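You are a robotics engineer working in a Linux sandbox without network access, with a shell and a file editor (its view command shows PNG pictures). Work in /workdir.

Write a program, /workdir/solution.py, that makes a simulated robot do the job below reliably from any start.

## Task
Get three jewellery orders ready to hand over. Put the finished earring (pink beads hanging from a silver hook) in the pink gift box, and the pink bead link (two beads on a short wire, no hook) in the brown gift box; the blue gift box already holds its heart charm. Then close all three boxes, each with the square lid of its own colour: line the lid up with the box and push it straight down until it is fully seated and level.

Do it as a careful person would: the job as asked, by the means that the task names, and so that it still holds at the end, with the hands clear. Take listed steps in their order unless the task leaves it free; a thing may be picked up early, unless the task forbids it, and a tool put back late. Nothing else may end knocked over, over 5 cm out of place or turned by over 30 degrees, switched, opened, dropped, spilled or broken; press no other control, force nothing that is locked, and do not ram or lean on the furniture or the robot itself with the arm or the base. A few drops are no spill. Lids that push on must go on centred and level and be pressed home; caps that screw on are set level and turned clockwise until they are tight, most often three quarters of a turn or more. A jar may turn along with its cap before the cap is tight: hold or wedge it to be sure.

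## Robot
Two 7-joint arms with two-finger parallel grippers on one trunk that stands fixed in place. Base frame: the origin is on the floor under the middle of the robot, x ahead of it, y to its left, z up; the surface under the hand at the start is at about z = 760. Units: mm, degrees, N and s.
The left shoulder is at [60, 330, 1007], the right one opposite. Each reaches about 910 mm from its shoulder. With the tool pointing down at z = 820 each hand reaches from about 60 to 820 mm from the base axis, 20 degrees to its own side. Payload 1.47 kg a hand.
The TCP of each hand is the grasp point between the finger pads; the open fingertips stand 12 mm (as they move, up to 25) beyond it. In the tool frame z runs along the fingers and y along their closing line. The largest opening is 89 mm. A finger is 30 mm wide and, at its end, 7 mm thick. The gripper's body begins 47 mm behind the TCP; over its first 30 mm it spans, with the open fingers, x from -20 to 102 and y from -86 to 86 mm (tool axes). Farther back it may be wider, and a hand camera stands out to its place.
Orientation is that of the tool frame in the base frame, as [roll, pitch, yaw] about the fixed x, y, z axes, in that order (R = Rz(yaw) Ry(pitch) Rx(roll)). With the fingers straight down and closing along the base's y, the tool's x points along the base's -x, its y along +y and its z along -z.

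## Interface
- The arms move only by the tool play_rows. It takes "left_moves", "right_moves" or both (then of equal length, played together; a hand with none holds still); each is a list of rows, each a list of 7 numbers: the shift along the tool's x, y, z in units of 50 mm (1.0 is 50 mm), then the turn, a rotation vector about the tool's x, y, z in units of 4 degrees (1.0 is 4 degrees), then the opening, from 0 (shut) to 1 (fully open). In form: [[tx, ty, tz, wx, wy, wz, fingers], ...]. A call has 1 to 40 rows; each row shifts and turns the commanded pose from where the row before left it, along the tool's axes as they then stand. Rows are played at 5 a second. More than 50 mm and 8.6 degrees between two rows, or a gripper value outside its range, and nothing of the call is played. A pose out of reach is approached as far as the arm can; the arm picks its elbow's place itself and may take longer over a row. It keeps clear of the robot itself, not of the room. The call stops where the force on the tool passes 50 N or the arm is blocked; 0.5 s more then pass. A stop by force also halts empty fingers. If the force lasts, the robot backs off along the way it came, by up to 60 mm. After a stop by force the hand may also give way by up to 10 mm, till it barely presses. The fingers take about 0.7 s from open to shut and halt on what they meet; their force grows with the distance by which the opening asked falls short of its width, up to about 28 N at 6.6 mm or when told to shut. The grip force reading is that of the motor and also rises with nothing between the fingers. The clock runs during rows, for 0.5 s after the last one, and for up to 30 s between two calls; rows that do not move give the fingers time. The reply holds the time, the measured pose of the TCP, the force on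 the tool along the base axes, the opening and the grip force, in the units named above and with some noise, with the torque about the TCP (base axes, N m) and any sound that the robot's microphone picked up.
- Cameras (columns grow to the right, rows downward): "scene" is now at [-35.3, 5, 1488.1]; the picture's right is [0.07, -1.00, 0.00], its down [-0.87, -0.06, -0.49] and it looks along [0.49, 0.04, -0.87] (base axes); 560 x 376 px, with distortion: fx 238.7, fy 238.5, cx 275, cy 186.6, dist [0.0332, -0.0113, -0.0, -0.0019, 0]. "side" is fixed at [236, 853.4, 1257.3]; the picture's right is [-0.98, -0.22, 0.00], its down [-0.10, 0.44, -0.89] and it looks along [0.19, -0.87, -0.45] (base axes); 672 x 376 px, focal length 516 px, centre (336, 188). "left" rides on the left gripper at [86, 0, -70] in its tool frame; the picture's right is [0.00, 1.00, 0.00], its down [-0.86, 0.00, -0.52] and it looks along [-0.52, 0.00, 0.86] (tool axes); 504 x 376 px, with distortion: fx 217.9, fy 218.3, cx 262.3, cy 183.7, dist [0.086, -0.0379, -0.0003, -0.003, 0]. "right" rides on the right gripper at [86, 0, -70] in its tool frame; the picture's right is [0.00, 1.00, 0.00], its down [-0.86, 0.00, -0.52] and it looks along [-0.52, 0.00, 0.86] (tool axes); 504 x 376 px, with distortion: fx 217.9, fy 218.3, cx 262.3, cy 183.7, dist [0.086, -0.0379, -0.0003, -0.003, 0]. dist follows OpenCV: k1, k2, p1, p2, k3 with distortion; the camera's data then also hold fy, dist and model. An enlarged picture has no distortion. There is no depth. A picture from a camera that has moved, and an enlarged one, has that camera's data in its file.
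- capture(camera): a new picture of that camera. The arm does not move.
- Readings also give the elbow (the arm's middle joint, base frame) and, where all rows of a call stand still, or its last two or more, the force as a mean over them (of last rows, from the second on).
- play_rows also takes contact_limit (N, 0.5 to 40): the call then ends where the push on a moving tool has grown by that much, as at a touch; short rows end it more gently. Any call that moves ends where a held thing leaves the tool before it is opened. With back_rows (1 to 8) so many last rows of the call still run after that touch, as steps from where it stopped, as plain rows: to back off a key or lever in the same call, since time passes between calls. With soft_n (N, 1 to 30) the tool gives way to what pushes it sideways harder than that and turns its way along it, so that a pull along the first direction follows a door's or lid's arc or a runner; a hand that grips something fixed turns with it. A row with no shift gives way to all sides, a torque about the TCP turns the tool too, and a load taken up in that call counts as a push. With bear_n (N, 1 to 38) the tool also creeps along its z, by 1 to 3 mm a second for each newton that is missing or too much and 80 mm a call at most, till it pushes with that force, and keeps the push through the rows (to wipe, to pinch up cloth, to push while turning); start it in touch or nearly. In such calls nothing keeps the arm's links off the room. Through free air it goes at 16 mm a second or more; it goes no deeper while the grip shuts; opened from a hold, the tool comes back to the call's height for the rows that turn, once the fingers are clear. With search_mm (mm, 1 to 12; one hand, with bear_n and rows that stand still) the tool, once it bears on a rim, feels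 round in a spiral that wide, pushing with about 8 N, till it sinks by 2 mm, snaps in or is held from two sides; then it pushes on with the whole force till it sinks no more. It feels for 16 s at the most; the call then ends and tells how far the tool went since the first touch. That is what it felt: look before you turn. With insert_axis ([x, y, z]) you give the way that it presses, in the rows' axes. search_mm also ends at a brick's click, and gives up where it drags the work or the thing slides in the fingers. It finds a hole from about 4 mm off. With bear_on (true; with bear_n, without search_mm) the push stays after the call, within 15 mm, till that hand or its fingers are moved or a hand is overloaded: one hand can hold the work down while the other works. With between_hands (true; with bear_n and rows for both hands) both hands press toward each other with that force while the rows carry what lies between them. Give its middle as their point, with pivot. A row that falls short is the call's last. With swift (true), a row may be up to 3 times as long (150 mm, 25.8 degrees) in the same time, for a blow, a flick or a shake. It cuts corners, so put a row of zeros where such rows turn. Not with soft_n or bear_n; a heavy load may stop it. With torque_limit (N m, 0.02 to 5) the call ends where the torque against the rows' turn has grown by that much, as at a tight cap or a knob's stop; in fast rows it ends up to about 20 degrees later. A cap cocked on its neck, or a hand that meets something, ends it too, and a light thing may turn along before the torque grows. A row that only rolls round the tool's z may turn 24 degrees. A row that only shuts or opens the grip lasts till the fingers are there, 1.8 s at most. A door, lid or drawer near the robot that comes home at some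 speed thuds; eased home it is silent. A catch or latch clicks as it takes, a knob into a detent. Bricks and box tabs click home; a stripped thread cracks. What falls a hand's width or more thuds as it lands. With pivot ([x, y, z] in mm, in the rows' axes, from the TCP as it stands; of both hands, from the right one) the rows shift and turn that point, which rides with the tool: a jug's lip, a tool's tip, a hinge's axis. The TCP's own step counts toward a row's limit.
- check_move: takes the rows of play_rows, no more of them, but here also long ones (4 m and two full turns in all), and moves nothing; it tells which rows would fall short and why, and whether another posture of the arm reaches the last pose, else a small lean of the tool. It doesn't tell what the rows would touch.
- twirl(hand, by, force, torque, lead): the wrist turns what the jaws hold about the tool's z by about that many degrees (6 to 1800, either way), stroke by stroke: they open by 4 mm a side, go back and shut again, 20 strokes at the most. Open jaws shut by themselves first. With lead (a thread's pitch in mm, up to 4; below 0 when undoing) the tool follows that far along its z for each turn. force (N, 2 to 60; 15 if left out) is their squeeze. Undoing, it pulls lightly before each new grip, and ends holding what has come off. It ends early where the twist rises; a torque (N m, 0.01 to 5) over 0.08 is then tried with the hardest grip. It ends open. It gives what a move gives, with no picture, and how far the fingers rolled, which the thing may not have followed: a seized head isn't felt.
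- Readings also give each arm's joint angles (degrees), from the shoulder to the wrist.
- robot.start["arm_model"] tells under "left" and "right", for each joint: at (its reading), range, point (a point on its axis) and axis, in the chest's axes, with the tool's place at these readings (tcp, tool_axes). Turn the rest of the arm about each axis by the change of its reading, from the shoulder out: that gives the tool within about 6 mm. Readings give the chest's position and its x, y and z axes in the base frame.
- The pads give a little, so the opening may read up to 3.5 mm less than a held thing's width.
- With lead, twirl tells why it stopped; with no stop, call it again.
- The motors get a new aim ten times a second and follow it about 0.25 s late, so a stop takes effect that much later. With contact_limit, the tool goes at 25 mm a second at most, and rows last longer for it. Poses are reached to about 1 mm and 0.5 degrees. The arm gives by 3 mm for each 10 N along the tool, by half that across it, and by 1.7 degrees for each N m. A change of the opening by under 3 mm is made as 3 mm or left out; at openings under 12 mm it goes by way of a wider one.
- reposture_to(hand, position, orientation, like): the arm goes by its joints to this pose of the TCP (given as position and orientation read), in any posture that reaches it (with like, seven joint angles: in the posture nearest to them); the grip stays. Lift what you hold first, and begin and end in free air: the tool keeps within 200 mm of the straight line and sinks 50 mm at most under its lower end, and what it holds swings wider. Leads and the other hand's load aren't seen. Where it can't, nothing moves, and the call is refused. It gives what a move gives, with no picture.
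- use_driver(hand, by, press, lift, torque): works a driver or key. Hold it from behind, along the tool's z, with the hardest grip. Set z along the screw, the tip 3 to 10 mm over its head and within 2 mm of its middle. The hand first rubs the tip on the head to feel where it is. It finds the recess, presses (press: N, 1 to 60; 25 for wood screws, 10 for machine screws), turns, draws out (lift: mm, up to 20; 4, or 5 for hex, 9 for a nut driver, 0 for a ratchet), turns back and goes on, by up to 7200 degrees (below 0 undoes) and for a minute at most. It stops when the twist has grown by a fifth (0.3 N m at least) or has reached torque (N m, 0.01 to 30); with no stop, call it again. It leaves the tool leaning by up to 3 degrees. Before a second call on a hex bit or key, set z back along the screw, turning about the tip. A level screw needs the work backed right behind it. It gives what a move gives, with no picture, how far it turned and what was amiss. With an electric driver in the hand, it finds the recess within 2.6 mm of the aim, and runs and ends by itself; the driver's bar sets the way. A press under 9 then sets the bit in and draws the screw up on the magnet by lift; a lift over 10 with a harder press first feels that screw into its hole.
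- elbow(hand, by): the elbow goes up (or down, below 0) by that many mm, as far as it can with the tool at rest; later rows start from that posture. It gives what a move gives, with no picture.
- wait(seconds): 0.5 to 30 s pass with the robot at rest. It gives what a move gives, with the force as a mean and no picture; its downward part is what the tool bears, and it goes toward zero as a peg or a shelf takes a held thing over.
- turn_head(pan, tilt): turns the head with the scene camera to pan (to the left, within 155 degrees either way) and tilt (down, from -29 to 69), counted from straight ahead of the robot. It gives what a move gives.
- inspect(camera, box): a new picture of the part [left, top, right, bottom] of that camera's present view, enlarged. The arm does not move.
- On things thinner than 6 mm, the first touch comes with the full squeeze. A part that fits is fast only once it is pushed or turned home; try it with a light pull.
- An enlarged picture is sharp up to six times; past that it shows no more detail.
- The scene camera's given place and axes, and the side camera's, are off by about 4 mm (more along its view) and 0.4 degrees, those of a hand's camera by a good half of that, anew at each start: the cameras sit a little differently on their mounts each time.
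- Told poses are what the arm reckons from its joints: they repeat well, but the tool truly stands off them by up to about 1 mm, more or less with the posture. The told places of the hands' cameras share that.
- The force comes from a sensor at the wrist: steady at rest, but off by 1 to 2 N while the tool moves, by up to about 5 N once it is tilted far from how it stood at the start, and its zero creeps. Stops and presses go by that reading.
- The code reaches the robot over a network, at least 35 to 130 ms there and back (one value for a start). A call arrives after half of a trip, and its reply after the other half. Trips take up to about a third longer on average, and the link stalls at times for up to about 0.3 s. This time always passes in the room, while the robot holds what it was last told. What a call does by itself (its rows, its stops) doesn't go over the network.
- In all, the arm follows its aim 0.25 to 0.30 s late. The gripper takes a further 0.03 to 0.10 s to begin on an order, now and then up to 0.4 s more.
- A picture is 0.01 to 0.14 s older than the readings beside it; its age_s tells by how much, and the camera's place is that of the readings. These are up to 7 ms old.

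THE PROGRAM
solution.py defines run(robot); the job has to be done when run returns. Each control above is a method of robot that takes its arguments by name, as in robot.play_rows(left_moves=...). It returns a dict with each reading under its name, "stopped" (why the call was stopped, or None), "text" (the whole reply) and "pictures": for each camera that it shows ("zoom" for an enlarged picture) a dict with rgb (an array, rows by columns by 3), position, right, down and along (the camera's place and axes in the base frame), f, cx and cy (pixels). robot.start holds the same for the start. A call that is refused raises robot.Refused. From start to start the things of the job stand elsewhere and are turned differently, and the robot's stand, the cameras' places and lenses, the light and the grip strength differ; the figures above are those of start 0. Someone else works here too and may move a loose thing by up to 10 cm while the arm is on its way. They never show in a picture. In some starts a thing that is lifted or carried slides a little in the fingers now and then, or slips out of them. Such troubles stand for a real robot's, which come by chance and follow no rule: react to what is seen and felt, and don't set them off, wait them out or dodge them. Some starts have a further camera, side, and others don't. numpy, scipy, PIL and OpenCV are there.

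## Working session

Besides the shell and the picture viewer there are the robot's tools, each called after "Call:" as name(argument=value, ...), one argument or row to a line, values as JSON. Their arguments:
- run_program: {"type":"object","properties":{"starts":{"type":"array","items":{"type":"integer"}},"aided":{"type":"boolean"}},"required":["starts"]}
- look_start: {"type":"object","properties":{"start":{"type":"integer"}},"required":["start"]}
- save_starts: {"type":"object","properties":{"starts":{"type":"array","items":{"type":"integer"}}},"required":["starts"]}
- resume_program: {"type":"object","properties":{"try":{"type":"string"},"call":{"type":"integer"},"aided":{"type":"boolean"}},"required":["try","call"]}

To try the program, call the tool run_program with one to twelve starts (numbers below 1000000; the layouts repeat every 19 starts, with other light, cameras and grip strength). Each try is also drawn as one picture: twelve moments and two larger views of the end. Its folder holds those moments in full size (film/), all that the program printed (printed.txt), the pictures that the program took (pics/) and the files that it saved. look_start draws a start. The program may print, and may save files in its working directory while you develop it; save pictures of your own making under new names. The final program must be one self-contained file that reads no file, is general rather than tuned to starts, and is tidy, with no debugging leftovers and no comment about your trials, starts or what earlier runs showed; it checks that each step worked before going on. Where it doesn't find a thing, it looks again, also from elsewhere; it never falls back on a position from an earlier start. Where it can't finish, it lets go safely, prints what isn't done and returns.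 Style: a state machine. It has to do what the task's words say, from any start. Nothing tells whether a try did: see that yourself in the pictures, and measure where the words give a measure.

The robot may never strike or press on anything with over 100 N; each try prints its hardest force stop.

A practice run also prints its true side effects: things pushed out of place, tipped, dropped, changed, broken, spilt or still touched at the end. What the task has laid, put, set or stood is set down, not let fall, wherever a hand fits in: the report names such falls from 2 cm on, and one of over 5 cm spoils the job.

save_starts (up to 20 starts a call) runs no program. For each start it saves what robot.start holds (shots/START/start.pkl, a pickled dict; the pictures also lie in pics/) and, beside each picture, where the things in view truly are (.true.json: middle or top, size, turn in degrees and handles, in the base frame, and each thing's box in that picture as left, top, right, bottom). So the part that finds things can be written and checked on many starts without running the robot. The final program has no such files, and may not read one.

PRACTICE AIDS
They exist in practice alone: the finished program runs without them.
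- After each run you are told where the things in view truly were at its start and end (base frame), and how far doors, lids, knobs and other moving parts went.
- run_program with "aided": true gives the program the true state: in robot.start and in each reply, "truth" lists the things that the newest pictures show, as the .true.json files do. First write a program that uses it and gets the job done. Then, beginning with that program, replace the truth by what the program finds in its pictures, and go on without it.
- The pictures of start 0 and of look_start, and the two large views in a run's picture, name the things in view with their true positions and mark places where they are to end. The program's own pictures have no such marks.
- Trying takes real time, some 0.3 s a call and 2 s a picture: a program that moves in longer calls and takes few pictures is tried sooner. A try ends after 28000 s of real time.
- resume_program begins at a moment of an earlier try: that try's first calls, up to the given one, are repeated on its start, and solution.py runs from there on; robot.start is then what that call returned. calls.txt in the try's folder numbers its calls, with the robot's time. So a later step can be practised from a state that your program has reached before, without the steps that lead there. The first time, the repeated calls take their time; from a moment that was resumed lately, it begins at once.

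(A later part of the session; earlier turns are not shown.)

```bash
cd /workdir && sed -n 340,495p control.py
```

```text
        if self.step in ORDERS:
            self.leads += [jewel for jewel in find_jewels(view, low, high, 1.0, 0.25)
                           if any(arm.reaches(jewel.pose.p) for arm in self.arms)]

    def ruled_out(self, point):
        return any(apart(point, spot) < 25 for spot in self.false_leads)

    def in_filled_box(self, point):
        return any(outside(self.boxes[colour], BOX_HALF + 3, point) < 0
                   for piece, colour in ORDERS.items()
                   if piece not in self.todo and colour in self.boxes)

    def open_leads(self):
        """Places where the present piece may lie."""
        return [lead for lead in self.leads
                if not self.ruled_out(lead.pose.p) and not self.in_filled_box(lead.pose.p)]

    def has_leads(self):
        return self.colour in self.boxes and (
            self.open_leads() if self.step in ORDERS else self.colour in self.lids)

    def survey(self):
        for arm in self.arms:
            arm.park()
        self.robot.turn_head(pan=0, tilt=55)
        tiles = [self.robot.inspect(camera="scene", box=[u, v, u + 140, v + 94])["pictures"]["zoom"]
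                 for v in (110, 185) for u in (80, 200, 320)]
        view = View.stitched(tiles)
        self.lids, self.leads = {}, []
        self.note(view, *BENCH, close=False)
        known = ([pose.apply(1.1 * BOX_SOLID) for pose in self.boxes.values()]
                 + [pose.apply(1.1 * LID_SOLID) for pose in self.lids.values()])
        self.clutter = Clutter(view.without(*known), *BENCH, 1.0)
        return State.CHOOSE

    def search(self):
        """Look over the bench with the hand cameras for what the head camera missed."""
        spots = [np.array([x, y, TABLE]) for y in (-130, -400, 130, 400) for x in (400, 650)]
        if self.colour in self.boxes:
            spots.insert(0, self.boxes[self.colour].p)
        for spot in spots:
            self.take_arm(spot, spot)
            self.arm.hover(spot, self.arm.yaw_for(spot, 0, 1), CRUISE + 30, beyond=50)
            self.note(self.arm.look_around(spot, 150), spot - 190, spot + 190, close=True)
            if self.has_leads():
                return State.CHOOSE
        self.false_leads = []
        raise Setback("a thing is nowhere to be seen")

    def choose(self):
        if not self.todo:
            return State.FINISH
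        if not self.has_leads():
            return State.SEARCH
        return State.FIND_JEWEL if self.step in ORDERS else State.FIND_LID

    def roomy_yaw(self, square):
        """The hand's yaw, in line with a box or lid, that leaves the fingers most room."""
        others = [pose for pose in (*self.boxes.values(), *self.lids.values())
                  if apart(pose.p, square.p) > 30]
        finger = patch(FINGER_HALF + 2, LID_HALF + 2, LID_OPENING / 2 + FINGER_THICK_ABOVE + 2)

        def crowding(yaw):
            points = Pose.level(square.p, yaw).apply(np.vstack([finger, -finger]))
            overlap = sum(np.maximum(-outside(pose, LID_HALF, points), 0).sum() for pose in others)
            return max(0.0, overlap + self.clutter.at(points).sum() - 15)

        first = self.arm.yaw_for(square.p, square.yaw, 90)
        yaws = sorted((first, first + 90 * self.arm.side), key=crowding)
        return yaws[any(apart(failed, square.p) < 10 for failed in self.failed_grasps[-1:])
                    and len(self.failed_grasps) % 2]

    def free_spot(self):
        """A bare place that both hands reach, no nearer the bench's edge than the boxes are."""
        pad = patch(60, -60, 60)[::7]
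        squares = [*self.boxes.values(), *self.lids.values()]
        edge = min(square.p[0] for square in squares)
        spots = [np.array([edge + x, y, TABLE])
                 for x in range(0, 241, 20) for y in range(-200, 201, 20)]
        spots = [spot for spot in spots if all(arm.reaches(spot, 5) for arm in self.arms)]
        return min(spots, key=lambda spot: self.clutter.at(spot + pad).sum() + sum(
            np.count_nonzero(outside(square, LID_HALF + 15, spot + pad) < 0) for square in squares))

    # Carrying
    def held(self):
        return self.arm.pose * self.load.in_hand

    def sight_box(self, expected, radius):
        """The box of the present colour near its last place, as the hand camera sees it now."""
        point = expected.p
        lid = [self.held().apply(LID_SOLID)] if self.step in HUES else []
        self.view = self.arm.look(np.vstack([point + block(radius, radius, 0, 0), *lid]))
        if lid:
            lid = [self.measure_held_lid().apply(LID_SOLID)]
        elif self.arm.opening < BEAD_RADIUS:
            raise Setback("it slipped out of the fingers")
        others = [box for colour, box in self.boxes.items() if colour != self.colour]
        for colour, box in find_boxes(self.view.without(*lid), point - radius - 25,
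                                      point + radius + 25, True, [expected]):
            if colour == self.colour or not (colour or any(apart(box.p, o.p) < 40 for o in others)):
                return box
        return None

    def scan_for_box(self, expected, yaw, height):
        for beyond in (40, 110, -30, 180):
            self.arm.hover(expected.p, yaw, height, beyond, step=25)
            box = self.sight_box(expected, 150)
            if box:
                return box
        del self.boxes[self.colour]
        raise Setback(f"the {self.colour} box is not where it was")

    def approach_box(self, height):
        """Stand just beyond the box, in line with it, till two looks at it agree."""
        box, last = self.boxes[self.colour], None
        for _ in range(6):
            if not self.arm.reaches(box.p, 12):
                self.load.lay_at = Pose.level(self.free_spot(), 0)
                raise Setback(f"the {self.colour} box is out of this hand's reach")
            roomy = self.roomy_yaw(self.boxes[self.colour])
            yaw = roomy + wrap(box.yaw - roomy, 90)
            self.arm.hover(box.p, yaw, height, 40, step=25)
            box = self.sight_box(box, 50) or self.scan_for_box(box, yaw, height)
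            if apart(box.p, self.boxes[self.colour].p) > 20:
                self.boxes[self.colour] = Pose.level(at_height(box.p, RIM), box.yaw)
            elif last and apart(box.p, last.p) < 0.8:
                self.box = Pose.level(box.p, yaw + wrap(box.yaw - yaw, 90))
                return
            last = box
        raise Setback(f"the {self.colour} box can't be measured")

    def let_go(self, opening):
        self.arm.grip(opening)
        self.load = None
        self.arm.go(self.arm.pose.moved(25 * UP), self.arm.above(self.arm.pose, LOOK + 10), step=15)
        self.arm.asked = FULL_OPENING

    # Jewellery
    def in_own_box(self, jewel):
        box = self.boxes[self.colour]
        return outside(box, BOX_HALF, jewel.pose.p) < 0 and not self.ruled_out(box.p)

    def is_wanted(self, jewel):
        only_one_left = self.step == "link" and not self.given_up
        return (jewel.kind == self.step or self.in_own_box(jewel)
                or only_one_left and not self.in_filled_box(jewel.pose.p))

    def sight_jewel(self, place, height, radius):
        """The pair of beads near a place; among loose beads it has to be a very clear one.

        Near a box, whose wall may hide them, a second look comes from right above.
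        """
        point, seen = place.p, None
        near_box = any(apart(box.p, point) < radius + 60 for box in self.boxes.values())
        for beyond in (0, 65)[:1 + near_box]:
            self.arm.hover(point, self.arm.yaw_for(point, place.yaw, 180), height, beyond)
```

```bash
cd /workdir && cat vision.py
```

```text
"""Pack two pieces of jewellery into their gift boxes and close three boxes.

The head camera surveys the bench, the hand cameras measure each thing just
before it is touched, and a state machine checks every step before the next.
Units are mm, degrees, N and s; places are in the robot's base frame.
"""
from contextlib import suppress
from dataclasses import dataclass
from enum import Enum, auto
from functools import cached_property, partial
from itertools import product

import cv2
import numpy as np
from scipy import ndimage
from scipy.spatial.transform import Rotation

# ------------------------------------------------------------------ the things
TABLE = 760.0
BOX_HALF, BOX_HEIGHT, BOX_WALL = 35.0, 26.0, 1.5
LID_HALF, LID_HEIGHT = 37.25, 12.0
RIM = TABLE + BOX_HEIGHT
LID_LYING = TABLE + LID_HEIGHT          # top of a lid that lies on the bench
LID_SEATED = RIM + 1.5                  # top of a lid that is pressed home
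BEAD_RADIUS = 3.0
# Hue of the card as (log red/green, log blue/green), relative to the grey bench.
HUES = {"pink": np.array([0.15, 0.075]),
        "brown": np.array([0.15, -0.265]),
        "blue": np.array([-0.195, 0.03])}
LINING = np.array([0.016, -0.068])      # hue of the inside of a box
UP = np.array([0.0, 0.0, 1.0])
SIDES = [np.array(n, float) for n in ((1, 0, 0), (0, 1, 0), (-1, 0, 0), (0, -1, 0))]


def unit(v):
    return v / np.linalg.norm(v, axis=-1, keepdims=True)


def heading(yaw):
    return np.array([np.cos(np.radians(yaw)), np.sin(np.radians(yaw)), 0.0])


def wrap(angle, period=360.0):
    return (angle + period / 2) % period - period / 2


def at_height(point, z):
    return np.array([point[0], point[1], z], float)


def apart(a, b):
    return float(np.hypot(a[0] - b[0], a[1] - b[1]))


@dataclass
class Pose:
    """A frame. For a box or a lid it sits in the middle of the top."""
    p: np.ndarray
    r: Rotation

    @staticmethod
    def level(point, yaw):
        return Pose(np.array(point, float), Rotation.from_euler("z", yaw, degrees=True))

    def __mul__(self, other):
        return Pose(self.apply(other.p), self.r * other.r)

    def apply(self, points):
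        return self.r.apply(points) + self.p

    def inverse(self):
        return Pose(-self.r.inv().apply(self.p), self.r.inv())

    def moved(self, shift):
        return Pose(self.p + shift, self.r)

    @property
    def yaw(self):
        x = self.r.apply([1.0, 0, 0])
        return float(np.degrees(np.arctan2(x[1], x[0])))

    @property
    def tilt(self):
        return float(np.degrees(np.arccos(min(1.0, abs(self.r.apply(UP)[2])))))


def block(half_x, half_y, z_low, z_high):
    return np.array(list(product((-half_x, half_x), (-half_y, half_y), (z_low, z_high))), float)


def patch(half_x, y_from, y_to):
    """Points that cover a rectangle, about one for each square millimetre."""
    return np.array(list(product(np.arange(0.5 - half_x, half_x),
                                 np.arange(y_from + 0.5, y_to), [0.0])))


def outside(square, half, points):
    """How far points lie outside a square; below zero within it."""
    return np.abs(square.inverse().apply(points)[..., :2]).max(-1) - half


BOX_SOLID = block(BOX_HALF + 1, BOX_HALF + 1, -BOX_HEIGHT, 0.5)
LID_SOLID = block(LID_HALF + 0.5, LID_HALF + 0.5, -LID_HEIGHT, 0.5)


# -------------------------------------------------------------------- pictures
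def log_hue(rgb):
    logs = np.log(rgb + 4.0)
    return np.stack([logs[..., 0] - logs[..., 1], logs[..., 2] - logs[..., 1]], -1)


def log_light(rgb):
    return np.log(rgb.mean(-1) + 4.0)


def likeness(hue, colour):
    """From 0 to 1: how much a hue looks like the card of this colour."""
    size = np.linalg.norm(HUES[colour])
    axis = HUES[colour] / size
    along = hue @ axis / size
    across = np.abs(hue @ np.array([-axis[1], axis[0]])) / size
    return (np.clip(along, 0, 1) * np.clip(2.0 - across / 0.35, 0, 1)
            * np.clip(3.5 - along, 0, 1)).astype(np.float32)


def told_camera(picture):
    axes = np.column_stack([picture["right"], picture["down"], picture["along"]])
    return Pose(np.array(picture["position"], float), Rotation.from_matrix(axes))


class View:
    """A picture without distortion, together with its camera."""

    def __init__(self, picture, camera=None, known_grey=None):
        camera = camera or told_camera(picture)
        self.rgb = picture["rgb"].astype(np.float32)
        self.origin, self.axes = camera.p, camera.r.as_matrix().T
        self.f = picture["f"]
        self.centre = np.array([picture["cx"], picture["cy"]]) - 0.5
        self.clear = self.rgb.max(-1) > 0
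        self.known_grey = known_grey

    @staticmethod
    def stitched(pictures):
        """One wide view out of several enlargements from the same camera pose."""
        f = pictures[0]["f"]
        boxes = [(np.array([[0, 0], p["rgb"].shape[1::-1]]) - [p["cx"], p["cy"]]) * f / p["f"]
                 for p in pictures]
        low, high = np.min(boxes, (0, 1)), np.max(boxes, (0, 1))
        size = tuple(int(n) for n in high - low)
        total = np.zeros(size[::-1] + (4,), np.float32)
        for p, box in zip(pictures, boxes):
            scale = f / p["f"]
            to_wide = np.column_stack([scale * np.eye(2), box[0] - low + (scale - 1) / 2])
            inside = np.pad(np.ones(np.subtract(p["rgb"].shape[:2], 4), np.uint8), 2)
            weight = cv2.distanceTransform(inside, cv2.DIST_L1, 3)[..., None]
            total += cv2.warpAffine(np.dstack([p["rgb"] * weight, weight]), to_wide, size)
        rgb = total[..., :3] / np.maximum(total[..., 3:], 1e-6)
        return View({**pictures[0], "rgb": rgb, "cx": -low[0], "cy": -low[1]})

    def depth(self, points):
        return (points - self.origin) @ self.axes[2]

    def project(self, points):
        local = (points - self.origin) @ self.axes.T
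        return self.f * local[..., :2] / np.maximum(local[..., 2:], 1e-3) + self.centre

    def sample(self, pixels):
        return cv2.remap(self.rgb, pixels.astype(np.float32), None, cv2.INTER_LINEAR,
                         borderMode=cv2.BORDER_REPLICATE)

    def shows(self, pixels):
        col, row = np.moveaxis(np.round(np.clip(pixels, -1, 1e5)).astype(int), -1, 0)
        rows, cols = self.clear.shape
        inside = (col >= 0) & (col < cols) & (row >= 0) & (row < rows)
        return inside & self.clear[np.clip(row, 0, rows - 1), np.clip(col, 0, cols - 1)]

    def without(self, *solids):
        """The same view, blind where these convex solids stand in the way."""
        view = object.__new__(View)
        mask = self.clear.astype(np.uint8)
        for corners in solids:
            outline = np.clip(self.project(corners), -1e4, 1e4).astype(np.int32)
            cv2.fillConvexPoly(mask, cv2.convexHull(outline), 0)
        view.__dict__.update(self.__dict__, clear=mask > 0)
        return view

    @cached_property
    def grey(self):
        """The hue of the bare bench: the commonest one among the light pixels."""
        smooth = cv2.blur(self.rgb, (5, 5))[::4, ::4][self.clear[::4, ::4]]
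        hues = log_hue(smooth[smooth.mean(-1) > 0.6 * np.median(smooth)])
        grey, radii = self.known_grey, (0.04, 0.04)
        if grey is None:
            grey, radii = np.median(hues, 0), (0.1, 0.05, 0.05)
        for radius in radii:
            near = hues[np.linalg.norm(hues - grey, axis=1) < radius]
            grey = np.median(near, 0) if len(near) > 0.1 * len(hues) else grey
        return grey


class Plan:
    """A view redrawn as seen from above, true to scale at one height."""

    def __init__(self, view, low, high, z, step):
        self.low, self.z, self.step = np.array(low[:2], float), z, step
        x, y = np.meshgrid(np.arange(low[0], high[0], step),
                           np.arange(low[1], high[1], step), indexing="ij")
        points = np.dstack([x, y, np.full_like(x, z)])
        pixels = view.project(points)
        pixels_per_cell = step * view.f / max(view.depth(points.mean((0, 1))), 50.0)
        source = cv2.GaussianBlur(view.rgb, (0, 0), max(0.3, 0.35 * pixels_per_cell))
        self.rgb = cv2.remap(source, pixels.astype(np.float32), None, cv2.INTER_LINEAR,
                             borderMode=cv2.BORDER_REPLICATE)
        self.seen = view.shows(pixels)
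        self.hue = log_hue(self.rgb) - view.grey.astype(np.float32)
        self.light = log_light(self.rgb)

    @staticmethod
    def around(view, point, radius, z, step):
        return Plan(view, point - radius, point + radius, z, step)

    def points(self, cells):
        xy = self.low + np.asarray(cells) * self.step
        return np.concatenate([xy, np.full(xy.shape[:-1] + (1,), self.z)], -1)

    def squares(self, layer, bands, turn, least, most):
        """Best places for a square pattern: bands of (from, to, weight) round its middle."""
        reach = int(1.42 * bands[-1][1] / self.step) + 1
        x, y = np.mgrid[-reach:reach + 1, -reach:reach + 1] * self.step
        layer = np.where(self.seen, layer, 0).astype(np.float32)
        yaws, scores = np.arange(0, 90, turn), []
        for yaw in yaws:
            c, s, _ = heading(yaw)
            out = np.maximum(np.abs(c * x + s * y), np.abs(c * y - s * x))
            masks = [np.clip((np.minimum(out - a, b - out)) / self.step + 0.5, 0, 1)
                     for a, b, _ in bands]
            kernel = sum(band[2] * m / m.sum() for band, m in zip(bands, masks))
            scores.append(cv2.filter2D(layer, -1, kernel.astype(np.float32),
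                                       borderType=cv2.BORDER_CONSTANT))
        best, which = np.max(scores, 0), np.argmax(scores, 0)
        peaks = np.argwhere((best == ndimage.maximum_filter(best, int(30 / self.step)))
                            & (best > least))
        peaks = sorted(map(tuple, peaks), key=lambda cell: -best[cell])[:most]
        return [Pose.level(self.points(cell), yaws[which[cell]]) for cell in peaks]


# ---------------------------------------------------------------- edge fitting
FLAT = (1, 1, 0, 0, 0, 1)       # which of x, y, z and the three turns a fit may change
LEVEL = (1, 1, 1, 0, 0, 1)
FREE = (1, 1, 1, 1, 1, 1)
SHIFT = (1, 1, 1, 0, 0, 0)
PROFILE_STEP = 0.5              # pixels between the samples across an edge


@dataclass
class Fit:
    pose: Pose
    share: float = 0.0          # of the visible outline, the part that matches
    length: float = 0.0         # the length that matches


def slope(profiles):
    return ndimage.gaussian_filter1d(profiles, 1.0 / PROFILE_STEP, axis=1, order=1,
                                     mode="nearest") / PROFILE_STEP


def fit_edges(view, pose, outline, respond, reaches, free):
    """Move a pose till the edges of its outline lie on the peaks of a response.

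    outline(pose, view) lists (start, end, outward) in the thing's own frame;
    respond(profiles, pixels per mm) rates the samples across those edges.
    """
    fit, free = Fit(pose), np.array(free, bool)
    for reach in reaches:
        body, runs, outs = [], [], []
        for start, end, outward in outline(pose, view):
            count = max(2, int(np.linalg.norm(end - start) / 1.5))
            body += list(np.linspace(start, end, count + 2)[1:-1])
            runs += [unit(end - start)] * count
            outs += [outward] * count
        body = np.array(body)
        points = pose.apply(body)
        pixels = view.project(points)
        run = unit(view.project(points + pose.r.apply(runs)) - pixels)
        out = view.project(points + pose.r.apply(outs)) - pixels
        normal = run[:, ::-1] * [1, -1]
        across = (out * normal).sum(1)
        normal *= np.where(across < 0, -1, 1)[:, None]
        scale = view.f / max(np.median(view.depth(points)), 20.0)
        keep = view.shows(pixels - 2 * normal) & view.shows(pixels + 2 * normal)
        if keep.sum() < 8:
            return Fit(pose)
        body, pixels, normal, run = body[keep], pixels[keep], normal[keep], run[keep]
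        span, margin = max(reach * scale, 1.5), 1.5 * scale + 3
        offsets = np.arange(-(span + margin), span + margin, PROFILE_STEP)
        lines = pixels[:, None] + offsets[:, None] * normal[:, None]
        profiles = np.mean([view.sample(lines + k * max(0.5 * scale, 1) * run[:, None])
                            for k in (-1, -0.5, 0, 0.5, 1)], 0)
        response = respond(profiles, np.abs(across[keep]))
        peak = np.argmax(np.where(np.abs(offsets) <= span, response, -np.inf), 1)
        before, top, after = (response[np.arange(len(peak)), peak + k] for k in (-1, 0, 1))
        found = (top > 1) & (top >= before) & (top >= after)
        fine = 0.5 * (after - before) / np.maximum(2 * top - before - after, 1e-6)
        targets = pixels + (offsets[peak] + PROFILE_STEP * np.clip(fine, -1, 1))[:, None] * normal
        tolerance = max(0.2 * reach * scale, 0.5)
        for widen in (4, 2, 1, 1):
            points = pose.apply(body)
            pixels = view.project(points)
            misses = ((targets - pixels) * normal).sum(1)
            by_shift = np.stack([((view.project(points + 0.1 * e) - pixels) * normal).sum(1) * 10
                                 for e in np.eye(3)], 1)
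            jacobian = np.hstack([by_shift, np.cross(points - pose.p, by_shift) / 40])[:, free]
            weighted = jacobian.T * found / (1 + (misses / (widen * tolerance)) ** 2) ** 2
            change = np.zeros(6)
            change[free] = np.linalg.solve(
                weighted @ jacobian + 0.01 * scale ** 2 * np.eye(free.sum()), weighted @ misses)
            pose = Pose(pose.p + change[:3], Rotation.from_rotvec(change[3:] / 40) * pose.r)
        good = found & (np.abs(misses) < max(0.35 * scale, 0.9))
        fit = Fit(pose, good.mean(), 1.5 * good.sum())
    return fit


def any_edge(profiles, _):
    return np.linalg.norm(slope(profiles), axis=2) / (0.012 * profiles.mean((1, 2))[:, None] + 0.3)


def dark_edge(profiles, _):
    return slope(profiles.mean(2)) / 5.0


def colour_edge(view, colour):
    def respond(profiles, _):
        smooth = ndimage.uniform_filter1d(profiles, 3, axis=1)
        return -slope(likeness(log_hue(smooth) - view.grey, colour)) / 0.05
    return respond


def light_line(profiles, scales):
    """Response to a box's rim: two edges a wall apart, mostly with the lighter part between."""
    rise = slope(log_light(profiles))
    half = np.maximum(0.5 * BOX_WALL * scales, 1.0)[:, None] / PROFILE_STEP
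    rows, cols = np.indices(rise.shape).astype(float)
    inner = ndimage.map_coordinates(rise, [rows, cols - half], order=1, mode="nearest")
    outer = -ndimage.map_coordinates(rise, [rows, cols + half], order=1, mode="nearest")
    return sum(np.tanh(np.maximum(edge, -0.25 * edge) / 0.12) for edge in (inner, outer)) / 0.1


def faces_camera(pose, view, normal, half):
    return (pose.inverse().apply(view.origin) @ normal) > half


def rim_outline(pose, view):
    half = BOX_HALF - BOX_WALL / 2
    return [(half * n - (half - 1) * np.cross(UP, n), half * n + (half - 1) * np.cross(UP, n), n)
            for n in SIDES]


def lid_outline(pose, view, width):
    """The silhouette: the lower edge of each side in view, else its upper edge."""
    edges = []
    shown = [faces_camera(pose, view, n, LID_HALF) for n in SIDES]
    for i, n in enumerate(SIDES):
        along = SIDES[(i + 1) % 4]
        middle = LID_HALF * n - LID_HEIGHT * UP * shown[i]
        edges.append((middle - (LID_HALF - 1) * along, middle + (LID_HALF - 1) * along, n))
        if shown[i] != shown[(i + 1) % 4]:
            corner = LID_HALF * (n + along)
            edges.append((corner, corner - LID_HEIGHT * UP, along if shown[i] else n))
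    return np.array(edges) * [1, width / (2 * LID_HALF), 1]


def fit_box(view, pose, free):
    rough = fit_edges(view, pose, rim_outline, light_line, (3.5, 2.1), FLAT)
    return fit_edges(view, rough.pose, rim_outline, light_line, (2.5, 1.5, 0.8), free)


def fit_lid(view, pose, colour, free, width=2 * LID_HALF):
    """Fit a lid; between the fingers it is narrower than it is long."""
    rough = fit_edges(view, pose, partial(lid_outline, width=width), colour_edge(view, colour),
                      (6.0, 3.6, 2.0), free)
    if view.f / view.depth(rough.pose.p) < 1.5:
        return rough
    return refit_lid(view, rough.pose, free, width)


def refit_lid(view, pose, free, width):
    """The fine part of the fit, for a lid whose place is known to a millimetre."""
    return fit_edges(view, pose, partial(lid_outline, width=width), any_edge, (1.0, 0.7), free)


# -------------------------------------------------------------- boxes and lids
def colours_at(view, points):
    """How much these points look like each colour of card; None if they are not in view."""
    pixels = view.project(points)
    pixels = pixels[view.shows(pixels)]
    if len(pixels) < 20:
        return None
    hue = log_hue(view.sample(pixels[None])[0]) - view.grey
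    return {colour: float(likeness(hue, colour).mean()) for colour in HUES}


def find_boxes(view, low, high, close, expected=()):
    """The open boxes in a part of the bench, the clearest first, as (colour, pose).

    The colour is None where the view shows none of the outer walls. A close
    view also tells the height, and has to match better.
    """
    plan = Plan(view, low, high, RIM, 1.25)
    detail = np.clip(plan.light - cv2.GaussianBlur(plan.light, (0, 0), 2.5), -0.05, 0.05) / 0.05
    bands = ((29.5, 32.5, -0.7), (33.0, 35.5, 1.0), (36.0, 38.5, -0.3))
    free, least = (LEVEL, 0.8) if close else (FLAT, 0.6)
    ranked = []
    for guess in (*expected, *plan.squares(detail, bands, 3, 0.25, 8)):
        fit = fit_box(view, guess, free)
        box, eye = fit.pose, view.origin[2] - RIM
        if fit.share < least or fit.length < 110 or abs(box.p[2] - RIM) > 4:
            continue
        spots = [BOX_HALF * n + a * np.cross(UP, n) - d * UP for n in SIDES
                 if faces_camera(box, view, n, BOX_HALF + 0.2 * eye)
                 for a in np.linspace(-30, 30, 21) for d in (7, 11, 15, 19)]
        walls = colours_at(view, box.apply(spots)) if spots else None
        if walls is None:
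            ranked.append((fit.share + 0.25, None, box))
        elif max(walls.values()) > 0.3:
            colour = max(walls, key=walls.get)
            ranked.append((fit.share + 0.3 * walls[colour], colour, box))
    return [entry[1:] for entry in sorted(ranked, key=lambda entry: -entry[0])]


def find_lid(view, colour, low, high, close):
    """The pose of this colour's lid in a part of the bench, or None.

    A close view also tells height and tilt, and finds a lid that lies on a box.
    """
    bands = ((-9.0, 35.0, 1.0), (40.0, 48.0, -0.5))
    free, heights = (FREE, (LID_LYING, LID_SEATED + 3)) if close else (FLAT, (LID_LYING,))
    fits = []
    for z in heights:
        plan = Plan(view, low, high, z, 2.0)
        fits += [fit_lid(view, guess, colour, free)
                 for guess in plan.squares(likeness(plan.hue, colour), bands, 5, 0.5, 3)]
    fits = [fit for fit in fits if fit.share > 0.53 and fit.length > 150]
    return max(fits, key=lambda fit: fit.share).pose if fits else None


def is_seated(lid):
    return abs(lid.p[2] - LID_SEATED) < 1.8 and lid.tilt < 1.5


# ------------------------------------------------------------------- jewellery
@dataclass
class Jewel:
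    """A pair of beads. Its x axis runs along the wire, toward the hook if there is one."""
    pose: Pose
    score: float
    wire: np.ndarray            # points of the bare wire that hangs on the beads

    @property
    def kind(self):
        return "earring" if len(self.wire) > 25 else "link"


def disc(radius):
    size = 2 * int(round(radius)) + 1
    return cv2.getStructuringElement(cv2.MORPH_ELLIPSE, (size, size))


def attached_wire(view, beads):
    """Thin dark lines that run on from the beads, beyond their own loops."""
    plan = Plan.around(view, beads.p, 40, TABLE + 1.5, 0.5)
    light = cv2.GaussianBlur(plan.light, (0, 0), 0.7)
    dark = cv2.morphologyEx(light, cv2.MORPH_BLACKHAT, disc(4))
    thin = plan.seen & (dark > max(0.08, 3.5 * np.median(dark)))
    points = plan.points(np.moveaxis(np.indices(dark.shape), 0, -1))
    along, across, _ = np.moveaxis((points - beads.p) @ beads.r.as_matrix(), -1, 0)
    core = (np.abs(along) < 8) & (np.abs(across) < 2.5)
    labels, _ = ndimage.label(cv2.dilate(thin.astype(np.uint8), disc(3)) | core)
    return points[thin & (labels == labels[core][0]) & (np.hypot(along, across) > 12.5)]


def find_jewels(view, low, high, step, least):
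    """Pairs of pink beads in a part of the bench, the likeliest first."""
    plan = Plan(view, low, high, TABLE + BEAD_RADIUS, step)
    hue = cv2.GaussianBlur(plan.hue, (0, 0), 0.8 / step)
    magenta = np.minimum(hue.sum(2), 3 * hue[..., 1] + 0.35)
    spots = cv2.morphologyEx(magenta, cv2.MORPH_TOPHAT, disc(6 / step))
    pink = np.clip(np.minimum(spots, magenta + 0.1) / 0.25, 0, 1) * plan.seen
    pink *= (hue[..., 0] < 0.45) & (plan.light > np.median(plan.light[plan.seen]) - 1.1)
    tints = [np.abs(hue - bare).max(2) for bare in (0.0, LINING, np.median(hue[plan.seen], 0))]
    not_bare = np.clip(np.min(tints, 0) / 0.06 - 0.5, 0, 1)
    reach = int(16 / step)
    x, y = np.mgrid[-reach:reach + 1, -reach:reach + 1] * step

    def mean(layer, weights):
        return cv2.filter2D(layer.astype(np.float32), -1, weights / weights.sum())

    yaws, scores, run_on = np.arange(0, 180, 15), [], []
    for yaw in yaws:
        c, s, _ = heading(yaw)
        along, across = c * x + s * y, c * y - s * x
        before, one, other, after = (mean(pink, np.exp(-((along - at) ** 2 + across ** 2) / 4.5))
                                     for at in (-13, -3.7, 3.7, 13))
        out = np.hypot(np.maximum(np.abs(along) - 4, 0), across)
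        around = mean(pink, np.exp(-(out - 7.5) ** 2 / 2))
        scores.append(np.sqrt(np.maximum(one * other, 0)) - around)
        run_on.append(np.maximum(before, after))        # as on the wall of the pink box
    best = np.max(scores, 0) - 0.6 * mean(not_bare, np.exp(-(np.hypot(x, y) - 12) ** 2 / 8))
    peaks = np.argwhere((best == ndimage.maximum_filter(best, int(16 / step))) & (best > least))
    best -= 0.7 * np.take_along_axis(np.array(run_on), np.argmax(scores, 0)[None], 0)[0]
    peaks = [cell for cell in map(tuple, peaks) if best[cell] > least]
    jewels = []
    for cell in sorted(peaks, key=lambda cell: -best[cell])[:8]:
        turns = np.array([score[cell] for score in scores])
        yaw = np.degrees(np.angle(turns @ np.exp(2j * np.radians(yaws)))) / 2
        centre = plan.points(cell)
        wire = attached_wire(view, Pose.level(centre, yaw))
        if ((wire - centre) @ heading(yaw)).sum() < 0:
            yaw += 180
        jewels.append(Jewel(Pose.level(centre, yaw), float(best[cell]), wire))
    return jewels


class Clutter:
    """A map of what lies on the bench: 1 on solid things, a little on wires and edges."""

    def __init__(self, view, low, high, step):
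        plan = self.plan = Plan(view, low, high, TABLE + 2, step)
        light = cv2.GaussianBlur(plan.light, (0, 0), 1.0)
        coloured = np.abs(cv2.GaussianBlur(plan.hue, (0, 0), 1.5)).max(2) > 0.12
        dark = light < np.percentile(light[plan.seen], 70) - 0.8
        solid = cv2.morphologyEx((coloured | dark).astype(np.uint8), cv2.MORPH_OPEN, disc(3))
        lines = ((np.hypot(*np.gradient(light)) > 0.035) & plan.seen).astype(np.uint8)
        lumps = cv2.morphologyEx(cv2.morphologyEx(lines, cv2.MORPH_CLOSE, disc(1)),
                                 cv2.MORPH_OPEN, disc(4))
        self.layer = np.maximum(solid * plan.seen | lumps, 0.15 * lines)

    def at(self, points):
        cells = (points[..., :2] - self.plan.low) / self.plan.step
        return ndimage.map_coordinates(self.layer, np.moveaxis(cells, -1, 0), order=1)
```

```bash
cd /workdir && cat exp13.py debug.py inj.py
```

```text
TRIES = 5
_dented = set()
def pick_lid(self):
    arm = self.arm
    grasp = self.lid if self.lid.tilt > 2 else Pose.level(self.lid.p, self.lid.yaw)
    down = grasp * Pose.level((finger_reach(2 * LID_HALF) + 2.5 - LID_HEIGHT) * UP, 0)
    lift = down.r.apply(UP)
    arm.grip(LID_OPENING)
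    arm.go(down.moved(35 * lift))
    if not arm.touch(down.moved(14 * lift), step=5):
        arm.touch(down, step=3)
    if arm.pose.p[2] > down.p[2] + 3:
        raise Setback("the fingers did not get down beside the lid")
    force = lambda: arm.reading[arm.name + "_grasp_force"]
    if self.colour not in _dented:
        _dented.add(self.colour)
        arm.grip(77.5); arm.grip(LID_OPENING); arm.grip(LID_GRIP)
        dbg("RES wiggle", arm.opening, force(), arm.reading["stopped"])
        arm.grip(LID_OPENING)
        for n in range(6):
            arm.grip(66.0); dbg("RES squeeze", arm.opening, force()); arm.grip(LID_OPENING)
            arm.grip(LID_GRIP); dbg("RES after", arm.opening, force()); w = arm.opening; f = force(); arm.grip(LID_OPENING)
            if f < 0.8: break
    ask = LID_GRIP
    while True:
        arm.grip(ask); dbg("RES regrip", round(ask, 1), arm.opening, force())
        if force() > 0.6 or ask < 69: break
        arm.grip(LID_OPENING); ask -= 0.5
    lying = self.lid.p[2] < LID_LYING + 2
    self.load = Load(arm.pose.inverse() * self.lid, self.lid if lying else Pose.level(self.free_spot(), 0))
    del self.lids[self.colour]
    arm.go(arm.pose.moved(15 * UP), step=6)
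    return State.ALIGN_LID
def push_lid(self):
    arm = self.arm
    caught = arm.touch(arm.pose.moved(-6 * UP), 4.0) or self.lid_has_shifted()
    dbg("RES caught", caught)
    if not caught:
        arm.touch(self.lid_over_box(LID_SEATED - RIM - LID_HEIGHT), 4.0)
    self.let_go(LID_OPENING - 2)
    return State.PRESS_LID
def press_lid(self):
    arm = self.arm
    down = arm.stance(at_height(self.box.p, LID_SEATED), self.box.yaw, finger_reach(0))
    arm.grip(0.0)
    arm.go(down.moved(16 * UP))
    if not arm.touch(down.moved(-4 * UP), step=1.5):
        raise Setback("no lid is to be felt on the box")
    zs = [arm.tips[2]]
    for f in (12, 20, 30):
        arm.play([[0] * 6] * 8, bear_n=f); zs.append(arm.tips[2])
        if arm.tips[2] < LID_SEATED + 0.7: break
    dbg("RES press", np.round(np.array(zs) - LID_SEATED, 1))
    arm.move(down.moved(15 * UP), step=8)
    arm.asked = FULL_OPENING
    return State.CHECK_LID
Job.pick_lid, Job.push_lid, Job.press_lid = pick_lid, push_lid, press_lid
for _n in ("pick_lid", "push_lid", "press_lid"): _wrap_state(_n)
_as = Job.after_setback
def _after(self, trouble):
    import io, contextlib
    with contextlib.redirect_stdout(io.StringIO()):
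        return _as(self, trouble)
Job.after_setback = _after
def run(robot):
    job = Job(Logged(robot)); job.todo = list(HUES)
    try:
        job.run()
    finally:
        pickle.dump(_PICS, open("pics.pkl", "wb"))


# ---- development wrapper (not part of the final program)
import pickle, time, sys, re, traceback
_LOG = open("log.txt", "w")
_PICS = []
def dbg(*a):
    print(*a, file=_LOG, flush=True)
def _fmt(p):
    if p is None: return "None"
    e = p.r.as_euler("xyz", degrees=True)
    return "(%.2f %.2f %.2f | %.2f %.2f %.2f)" % (*p.p, *e)
class Logged:
    def __init__(s, robot):
        s.r = robot; s.start = robot.start; s.Refused = robot.Refused; s.truth = {}
    def __getattr__(s, name):
        f = getattr(s.r, name)
        def call(**kw):
            r = f(**kw)
            if name in ("play_rows", "reposture_to", "wait"):
                h = kw.get("hand") or ("left" if "left_moves" in kw else "right")
                rows = kw.get(h + "_moves", [])
                o = {k: v for k, v in kw.items() if k not in (h + "_moves", "position", "orientation", "like", "hand")}
                e = r[h + "_orientation"]
                dbg("   %6.1f %s %s n=%d %s pos=%s rpy=%s F=%s T=%s op=%s/%s j=%s %s" % (r["clock"], name[:4], h[0], len(rows), o or "", r[h + "_position"],
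                    [round(wrap(e[0] - 180), 1), e[1], round(wrap(e[2] - 180), 1)], r[h + "_force"], r[h + "_torque"], r[h + "_opening"], r[h + "_grasp_force"], ",".join("%.0f" % q for q in r[h + "_joint angles"]), (r["stopped"] or "")[:90]))
                m = re.search(r"(?i)[^\n]*(sound|heard|click|thud|out of reach)[^\n]*", r["text"])
                if m: dbg("   SOUND", m.group(0)[-150:])
            return r
        return call
def _wrap_state(name):
    f = getattr(Job, name)
    def g(self):
        dbg("==", name, self.todo[:1])
        t = time.process_time()
        try:
            return f(self)
        except Setback as e:
            dbg("!! setback", e); raise
        except Exception as e:
            dbg("!! CRASH", traceback.format_exc()); raise
        finally:
            if name == "survey":
                dbg("   boxes", {c: _fmt(p) for c, p in self.boxes.items()}, "lids", {c: _fmt(p) for c, p in self.lids.items()})
                dbg("   leads", [(j.pose.p[:2].round().tolist(), round(j.score, 2), len(j.wire)) for j in self.leads])
            if name in ("find_jewel", "pick_jewel", "find_dropped") and self.jewel: dbg("   jewel", _fmt(self.jewel.pose), round(self.jewel.score, 2), len(self.jewel.wire))
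            if name in ("align_lid", "put_jewel"): dbg("   box", _fmt(self.box), "in_hand", self.load and _fmt(self.load.in_hand))
            if name == "find_lid": dbg("   lid", _fmt(self.lid))
    setattr(Job, name, g)
for _s in State:
    _wrap_state(_s.name.lower())
def _wrap_fit(name):
    f = globals()[name]
    def g(view, *a, **k):
        r = f(view, *a, **k)
        if sys._getframe(1).f_code.co_name not in ("find_boxes", "find_lid", "<listcomp>"):
            dbg("   ", name, _fmt(r.pose), "share %.2f len %.0f" % (r.share, r.length))
        return r
    globals()[name] = g
_wrap_fit("fit_lid"); _wrap_fit("fit_box")
_rf = refit_lid
def refit_lid(view, pose, *a):
    r = _rf(view, pose, *a)
    if sys._getframe(1).f_code.co_name == "lid_has_shifted":
        dbg("    SHIFT", _fmt(pose.inverse() * r.pose), "%.2f share %.2f" % (np.abs(r.pose.apply(LID_SOLID) - pose.apply(LID_SOLID)).max(), r.share))
    return r
_sl = Job.sight_lid
def _sight_lid(self, p, radius):
    r = _sl(self, p, radius); dbg("    sight_lid", sys._getframe(1).f_code.co_name, radius, _fmt(r)); return r
Job.sight_lid = _sight_lid
_se = Arm.settle
def _settle(self, target, points):
    e0 = (self.pose.apply(points) - target.apply(points)).mean(0)
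    _se(self, target, points)
    dbg("    SETTLE", e0.round(2), target.r.inv().apply((self.pose.apply(points) - target.apply(points)).mean(0)).round(2), _fmt(target.inverse() * self.pose))
Arm.settle = _settle
_pic = Arm.picture_of
def _picture_of(self, points):
    v = _pic(self, points)
    fr = sys._getframe(1); names = []
    while fr and len(names) < 6:
        names.append(fr.f_code.co_name); fr = fr.f_back
    _PICS.append(dict(rgb=v.rgb.astype(np.uint8), origin=v.origin, axes=v.axes, f=v.f, centre=v.centre, hand=self.pose.p, quat=self.pose.r.as_quat(), opening=self.opening, grey=self.grey, names=names, arm=self.name, clock=self.reading.get("clock")))
    dbg("    pic", len(_PICS) - 1, names[:3])
    return v
Arm.picture_of = _picture_of
_cal = Arm.calibrate
def _calibrate(self):
    _cal(self); dbg("    mount", self.name, round(self.match,2), self.mount.p.round(2))
Arm.calibrate = _calibrate
_plan = Job.plan_grasp
def _plan_grasp(self):
    r = _plan(self); dbg("    grasp", (self.jewel.pose.inverse().apply(r[0])).round(1), "turn", round(wrap(r[1] - self.jewel.pose.yaw, 180)), "opening", r[2]); return r
Job.plan_grasp = _plan_grasp
_fj = find_jewels
def find_jewels(view, low, high, step, least):
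    r = _fj(view, low, high, step, min(least, 0.2))
    if step < 1: dbg("    jewels", [(j.pose.p[:2].round(1).tolist(), round(j.pose.yaw), round(j.score, 2), len(j.wire)) for j in r[:4]])
    return [j for j in r if j.score > least]
def run(robot):
    try:
        Job(Logged(robot)).run()
    finally:
        pickle.dump(_PICS, open("pics.pkl", "wb"))

_sb = Job.sight_box
def _sight_box(self, p, radius):
    r = _sb(self, p, radius); dbg("    sight_box", radius, _fmt(r)); return r
Job.sight_box = _sight_box

# ---- practice only: let go once in each step
import random
TRIES = 6
_J = {}
_hover = Arm.hover
def _drop(arm):
    was = arm.asked
    arm.grip(was + (12 if was < 20 else 6)); arm.play([[0] * 6] * 2); arm.grip(was)
    dbg("!! INJECT", _J["job"].step, _J["mode"], _fmt(arm.pose))
    raise Setback("*")
def _hover2(self, point, yaw, height=LOOK, beyond=0.0, step=40.0):
    job = _J["job"]
    if sys._getframe(1).f_code.co_name == "approach_box" and job.step not in _J and job.step in _J["steps"]:
        _J[job.step] = 1
        u = _J["rng"].random(); _J["mode"] = "mid" if u < 0.45 else "hover"
        if u < 0.45:
            f = _J["rng"].uniform(0.15, 0.95)
            p = self.pose.p + f * (point + beyond * heading(yaw) - self.pose.p)
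            y0 = self.coordinates(self.pose)[5]
            _hover(self, p, y0 + f * wrap(yaw - y0), height, 0, step)
        else:
            _hover(self, point, yaw, height, beyond, step)
        _drop(self)
    _hover(self, point, yaw, height, beyond, step)
Arm.hover = _hover2
_as = Job.after_setback
def _after(self, trouble):
    import io, contextlib
    with contextlib.redirect_stdout(io.StringIO()):
        return _as(self, trouble)
Job.after_setback = _after
def run(robot):
    job = _J["job"] = Job(Logged(robot))
    _J["rng"] = random.Random(str(robot.start["left_position"])); _J["steps"] = STEPS
    job.todo = list(STEPS)
    try:
        job.run()
    finally:
        pickle.dump(_PICS, open("pics.pkl", "wb"))
```

```bash
cd /workdir && grep -n -A28 "RES press \[10.3  9.6  4.5" runs/036_start124/log.txt | cut -c1-200 | sed 's/ j=.*//' ; echo; grep -n -A14 "RES press \[5.7" runs/036_start124/log.txt | cut -c1-200| sed 's/ j=.*//'
```

```text
438:RES press [10.3  9.6  4.5  3.6]
439-    341.6 play r n=2  pos=[477.0, -118.7, 816.9] rpy=[0.0, -0.2, -76.8] F=[2.1, 0.3, 6.3] T=[0.06, 0.03, 0.01] op=0.0/23.1
440-== check_lid ['brown']
441-    342.9 play r n=3  pos=[491.1, -176.0, 841.5] rpy=[0.3, -0.3, -76.5] F=[-0.2, -0.7, -0.2] T=[0.11, -0.02, 0.0] op=88.8/0.0
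442-    343.7 play r n=1  pos=[492.3, -176.4, 844.4] rpy=[0.0, 0.4, -76.6] F=[-0.2, -1.2, -0.3] T=[0.18, -0.02, 0.0] op=88.8/0.1
443-    pic 46 ['look', 'look_around', 'check_lid']
444-    fit_lid (478.75 -117.64 789.97 | -9.00 -2.18 -75.00) share 0.51 len 146
445-    fit_lid (478.33 -117.59 789.56 | -9.03 -3.51 -74.79) share 0.51 len 146
446-== choose ['blue']
447-== find_lid ['blue']
448-    345.2 play r n=3  pos=[492.1, -175.8, 930.6] rpy=[-0.1, -0.2, -76.6] F=[-0.5, -0.3, -0.3] T=[0.06, -0.07, 0.01] op=88.8/0.0
449-    346.9 play r n=5  pos=[414.6, -305.2, 1000.5] rpy=[-0.2, 0.0, -76.8] F=[-0.3, -0.5, -0.4] T=[0.09, -0.03, 0.0] op=88.8/0.0
450-    348.7 repo r n=0  pos=[300.0, -500.1, 1059.6] rpy=[0.1, 0.1, -45.0] F=[-0.2, -1.0, -0.4] T=[0.16, -0.03, 0.0] op=88.8/0.1
451-    351.3 play l n=9  pos=[361.6, 340.1, 834.3] rpy=[-0.1, -0.1, 27.8] F=[-0.1, 0.5, 0.2] T=[-0.08, -0.03, -0.01] op=88.8/0.0
452-    pic 47 ['calibrate', '_calibrate', 'look']
453-    mount left 0.9 [-83.5   -0.58  67.63]
454-    pic 48 ['look', 'look_around', 'sight_lid']
455-    sight_lid find_lid 55 (362.77 340.67 772.27 | 0.03 -0.01 27.79)
456-    352.4 play l n=1  pos=[362.9, 341.4, 823.1] rpy=[-0.1, -0.1, 27.8] F=[0.3, 0.2, 0.3] T=[-0.04, 0.01, 0.0] op=88.8/0.1
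457-    pic 49 ['look', 'look_around', 'sight_lid']
458-    sight_lid find_lid 55 (363.18 341.09 772.62 | 0.07 0.08 27.78)
459-   lid (363.18 341.09 772.62 | 0.07 0.08 27.78)
460-== pick_lid ['blue']
461-    354.1 play l n=2  pos=[362.6, 341.3, 822.7] rpy=[-0.1, -0.1, 27.8] F=[0.1, 0.4, 0.1] T=[-0.07, 0.0, -0.01] op=80.8/0.1
462-    354.9 play l n=1  pos=[364.1, 341.0, 816.3] rpy=[-0.1, -0.1, 27.8] F=[0.2, 0.3, 0.1] T=[-0.04, 0.03, -0.01] op=80.8/0.2
463-    356.6 play l n=5 {'contact_limit': 3.0} pos=[363.2, 341.3, 794.7] rpy=[0.5, 0.1, 27.9] F=[0.1, 0.4, 0.2] T=[-0.07, 0.0, -0.01] op=80.8/0.0
464-    358.2 play l n=5 {'contact_limit': 3.0} pos=[362.9, 341.4, 780.2] rpy=[-0.2, -0.2, 27.8] F=[-0.1, 0.4, 0.0] T=[-0.07, -0.04, -0.01] op=80.8/0.1
465-    359.2 play l n=2  pos=[362.7, 341.0, 780.1] rpy=[-0.2, -0.2, 27.8] F=[-0.2, 0.5, 0.0] T=[-0.07, -0.04, -0.01] op=78.0/0.1
466-    360.3 play l n=2  pos=[362.7, 341.0, 780.2] rpy=[-0.2, -0.2, 27.8] F=[-0.2, 0.5, 0.0] T=[-0.08, -0.04, -0.01] op=80.8/0.0

234:RES press [5.7 4.2 3.8 3.6]
235-    191.2 play r n=2  pos=[483.3, -112.2, 816.7] rpy=[-0.2, 0.0, -77.6] F=[1.6, 0.1, 7.0] T=[0.14, -0.06, 0.02] op=0.0/23.0
236-== check_lid ['brown']
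237-    192.6 play r n=3  pos=[495.2, -172.4, 841.3] rpy=[0.6, -0.1, -77.5] F=[0.0, -1.1, -0.5] T=[0.17, 0.01, -0.01] op=88.3/0.0
238-    193.4 play r n=1  pos=[498.3, -170.1, 844.8] rpy=[-0.1, 0.0, -77.5] F=[-0.2, -0.5, -0.3] T=[0.08, -0.04, 0.0] op=88.3/0.1
239-    pic 23 ['look', 'look_around', 'check_lid']
240-    fit_lid (484.76 -113.97 790.91 | -9.18 -1.37 -77.23) share 0.52 len 150
241-    fit_lid (485.00 -113.99 791.21 | -9.17 -0.62 -77.35) share 0.52 len 147
242-!! setback the lid is not seated
243-== find_lid ['brown']
244-    194.8 play r n=2  pos=[492.9, -174.0, 853.0] rpy=[-0.1, 0.1, -77.0] F=[-0.4, -0.5, -0.4] T=[0.09, -0.06, 0.01] op=88.3/0.0
245-    pic 24 ['look', 'look_around', 'sight_lid']
246-    sight_lid find_lid 55 (479.53 -115.11 789.99 | 0.02 14.17 12.80)
247-    196.0 play r n=1  pos=[492.9, -173.1, 841.0] rpy=[0.0, 0.1, -77.1] F=[-0.3, -0.4, -0.3] T=[0.08, -0.03, -0.01] op=88.3/0.1
248-    pic 25 ['look', 'look_around', 'sight_lid']
```

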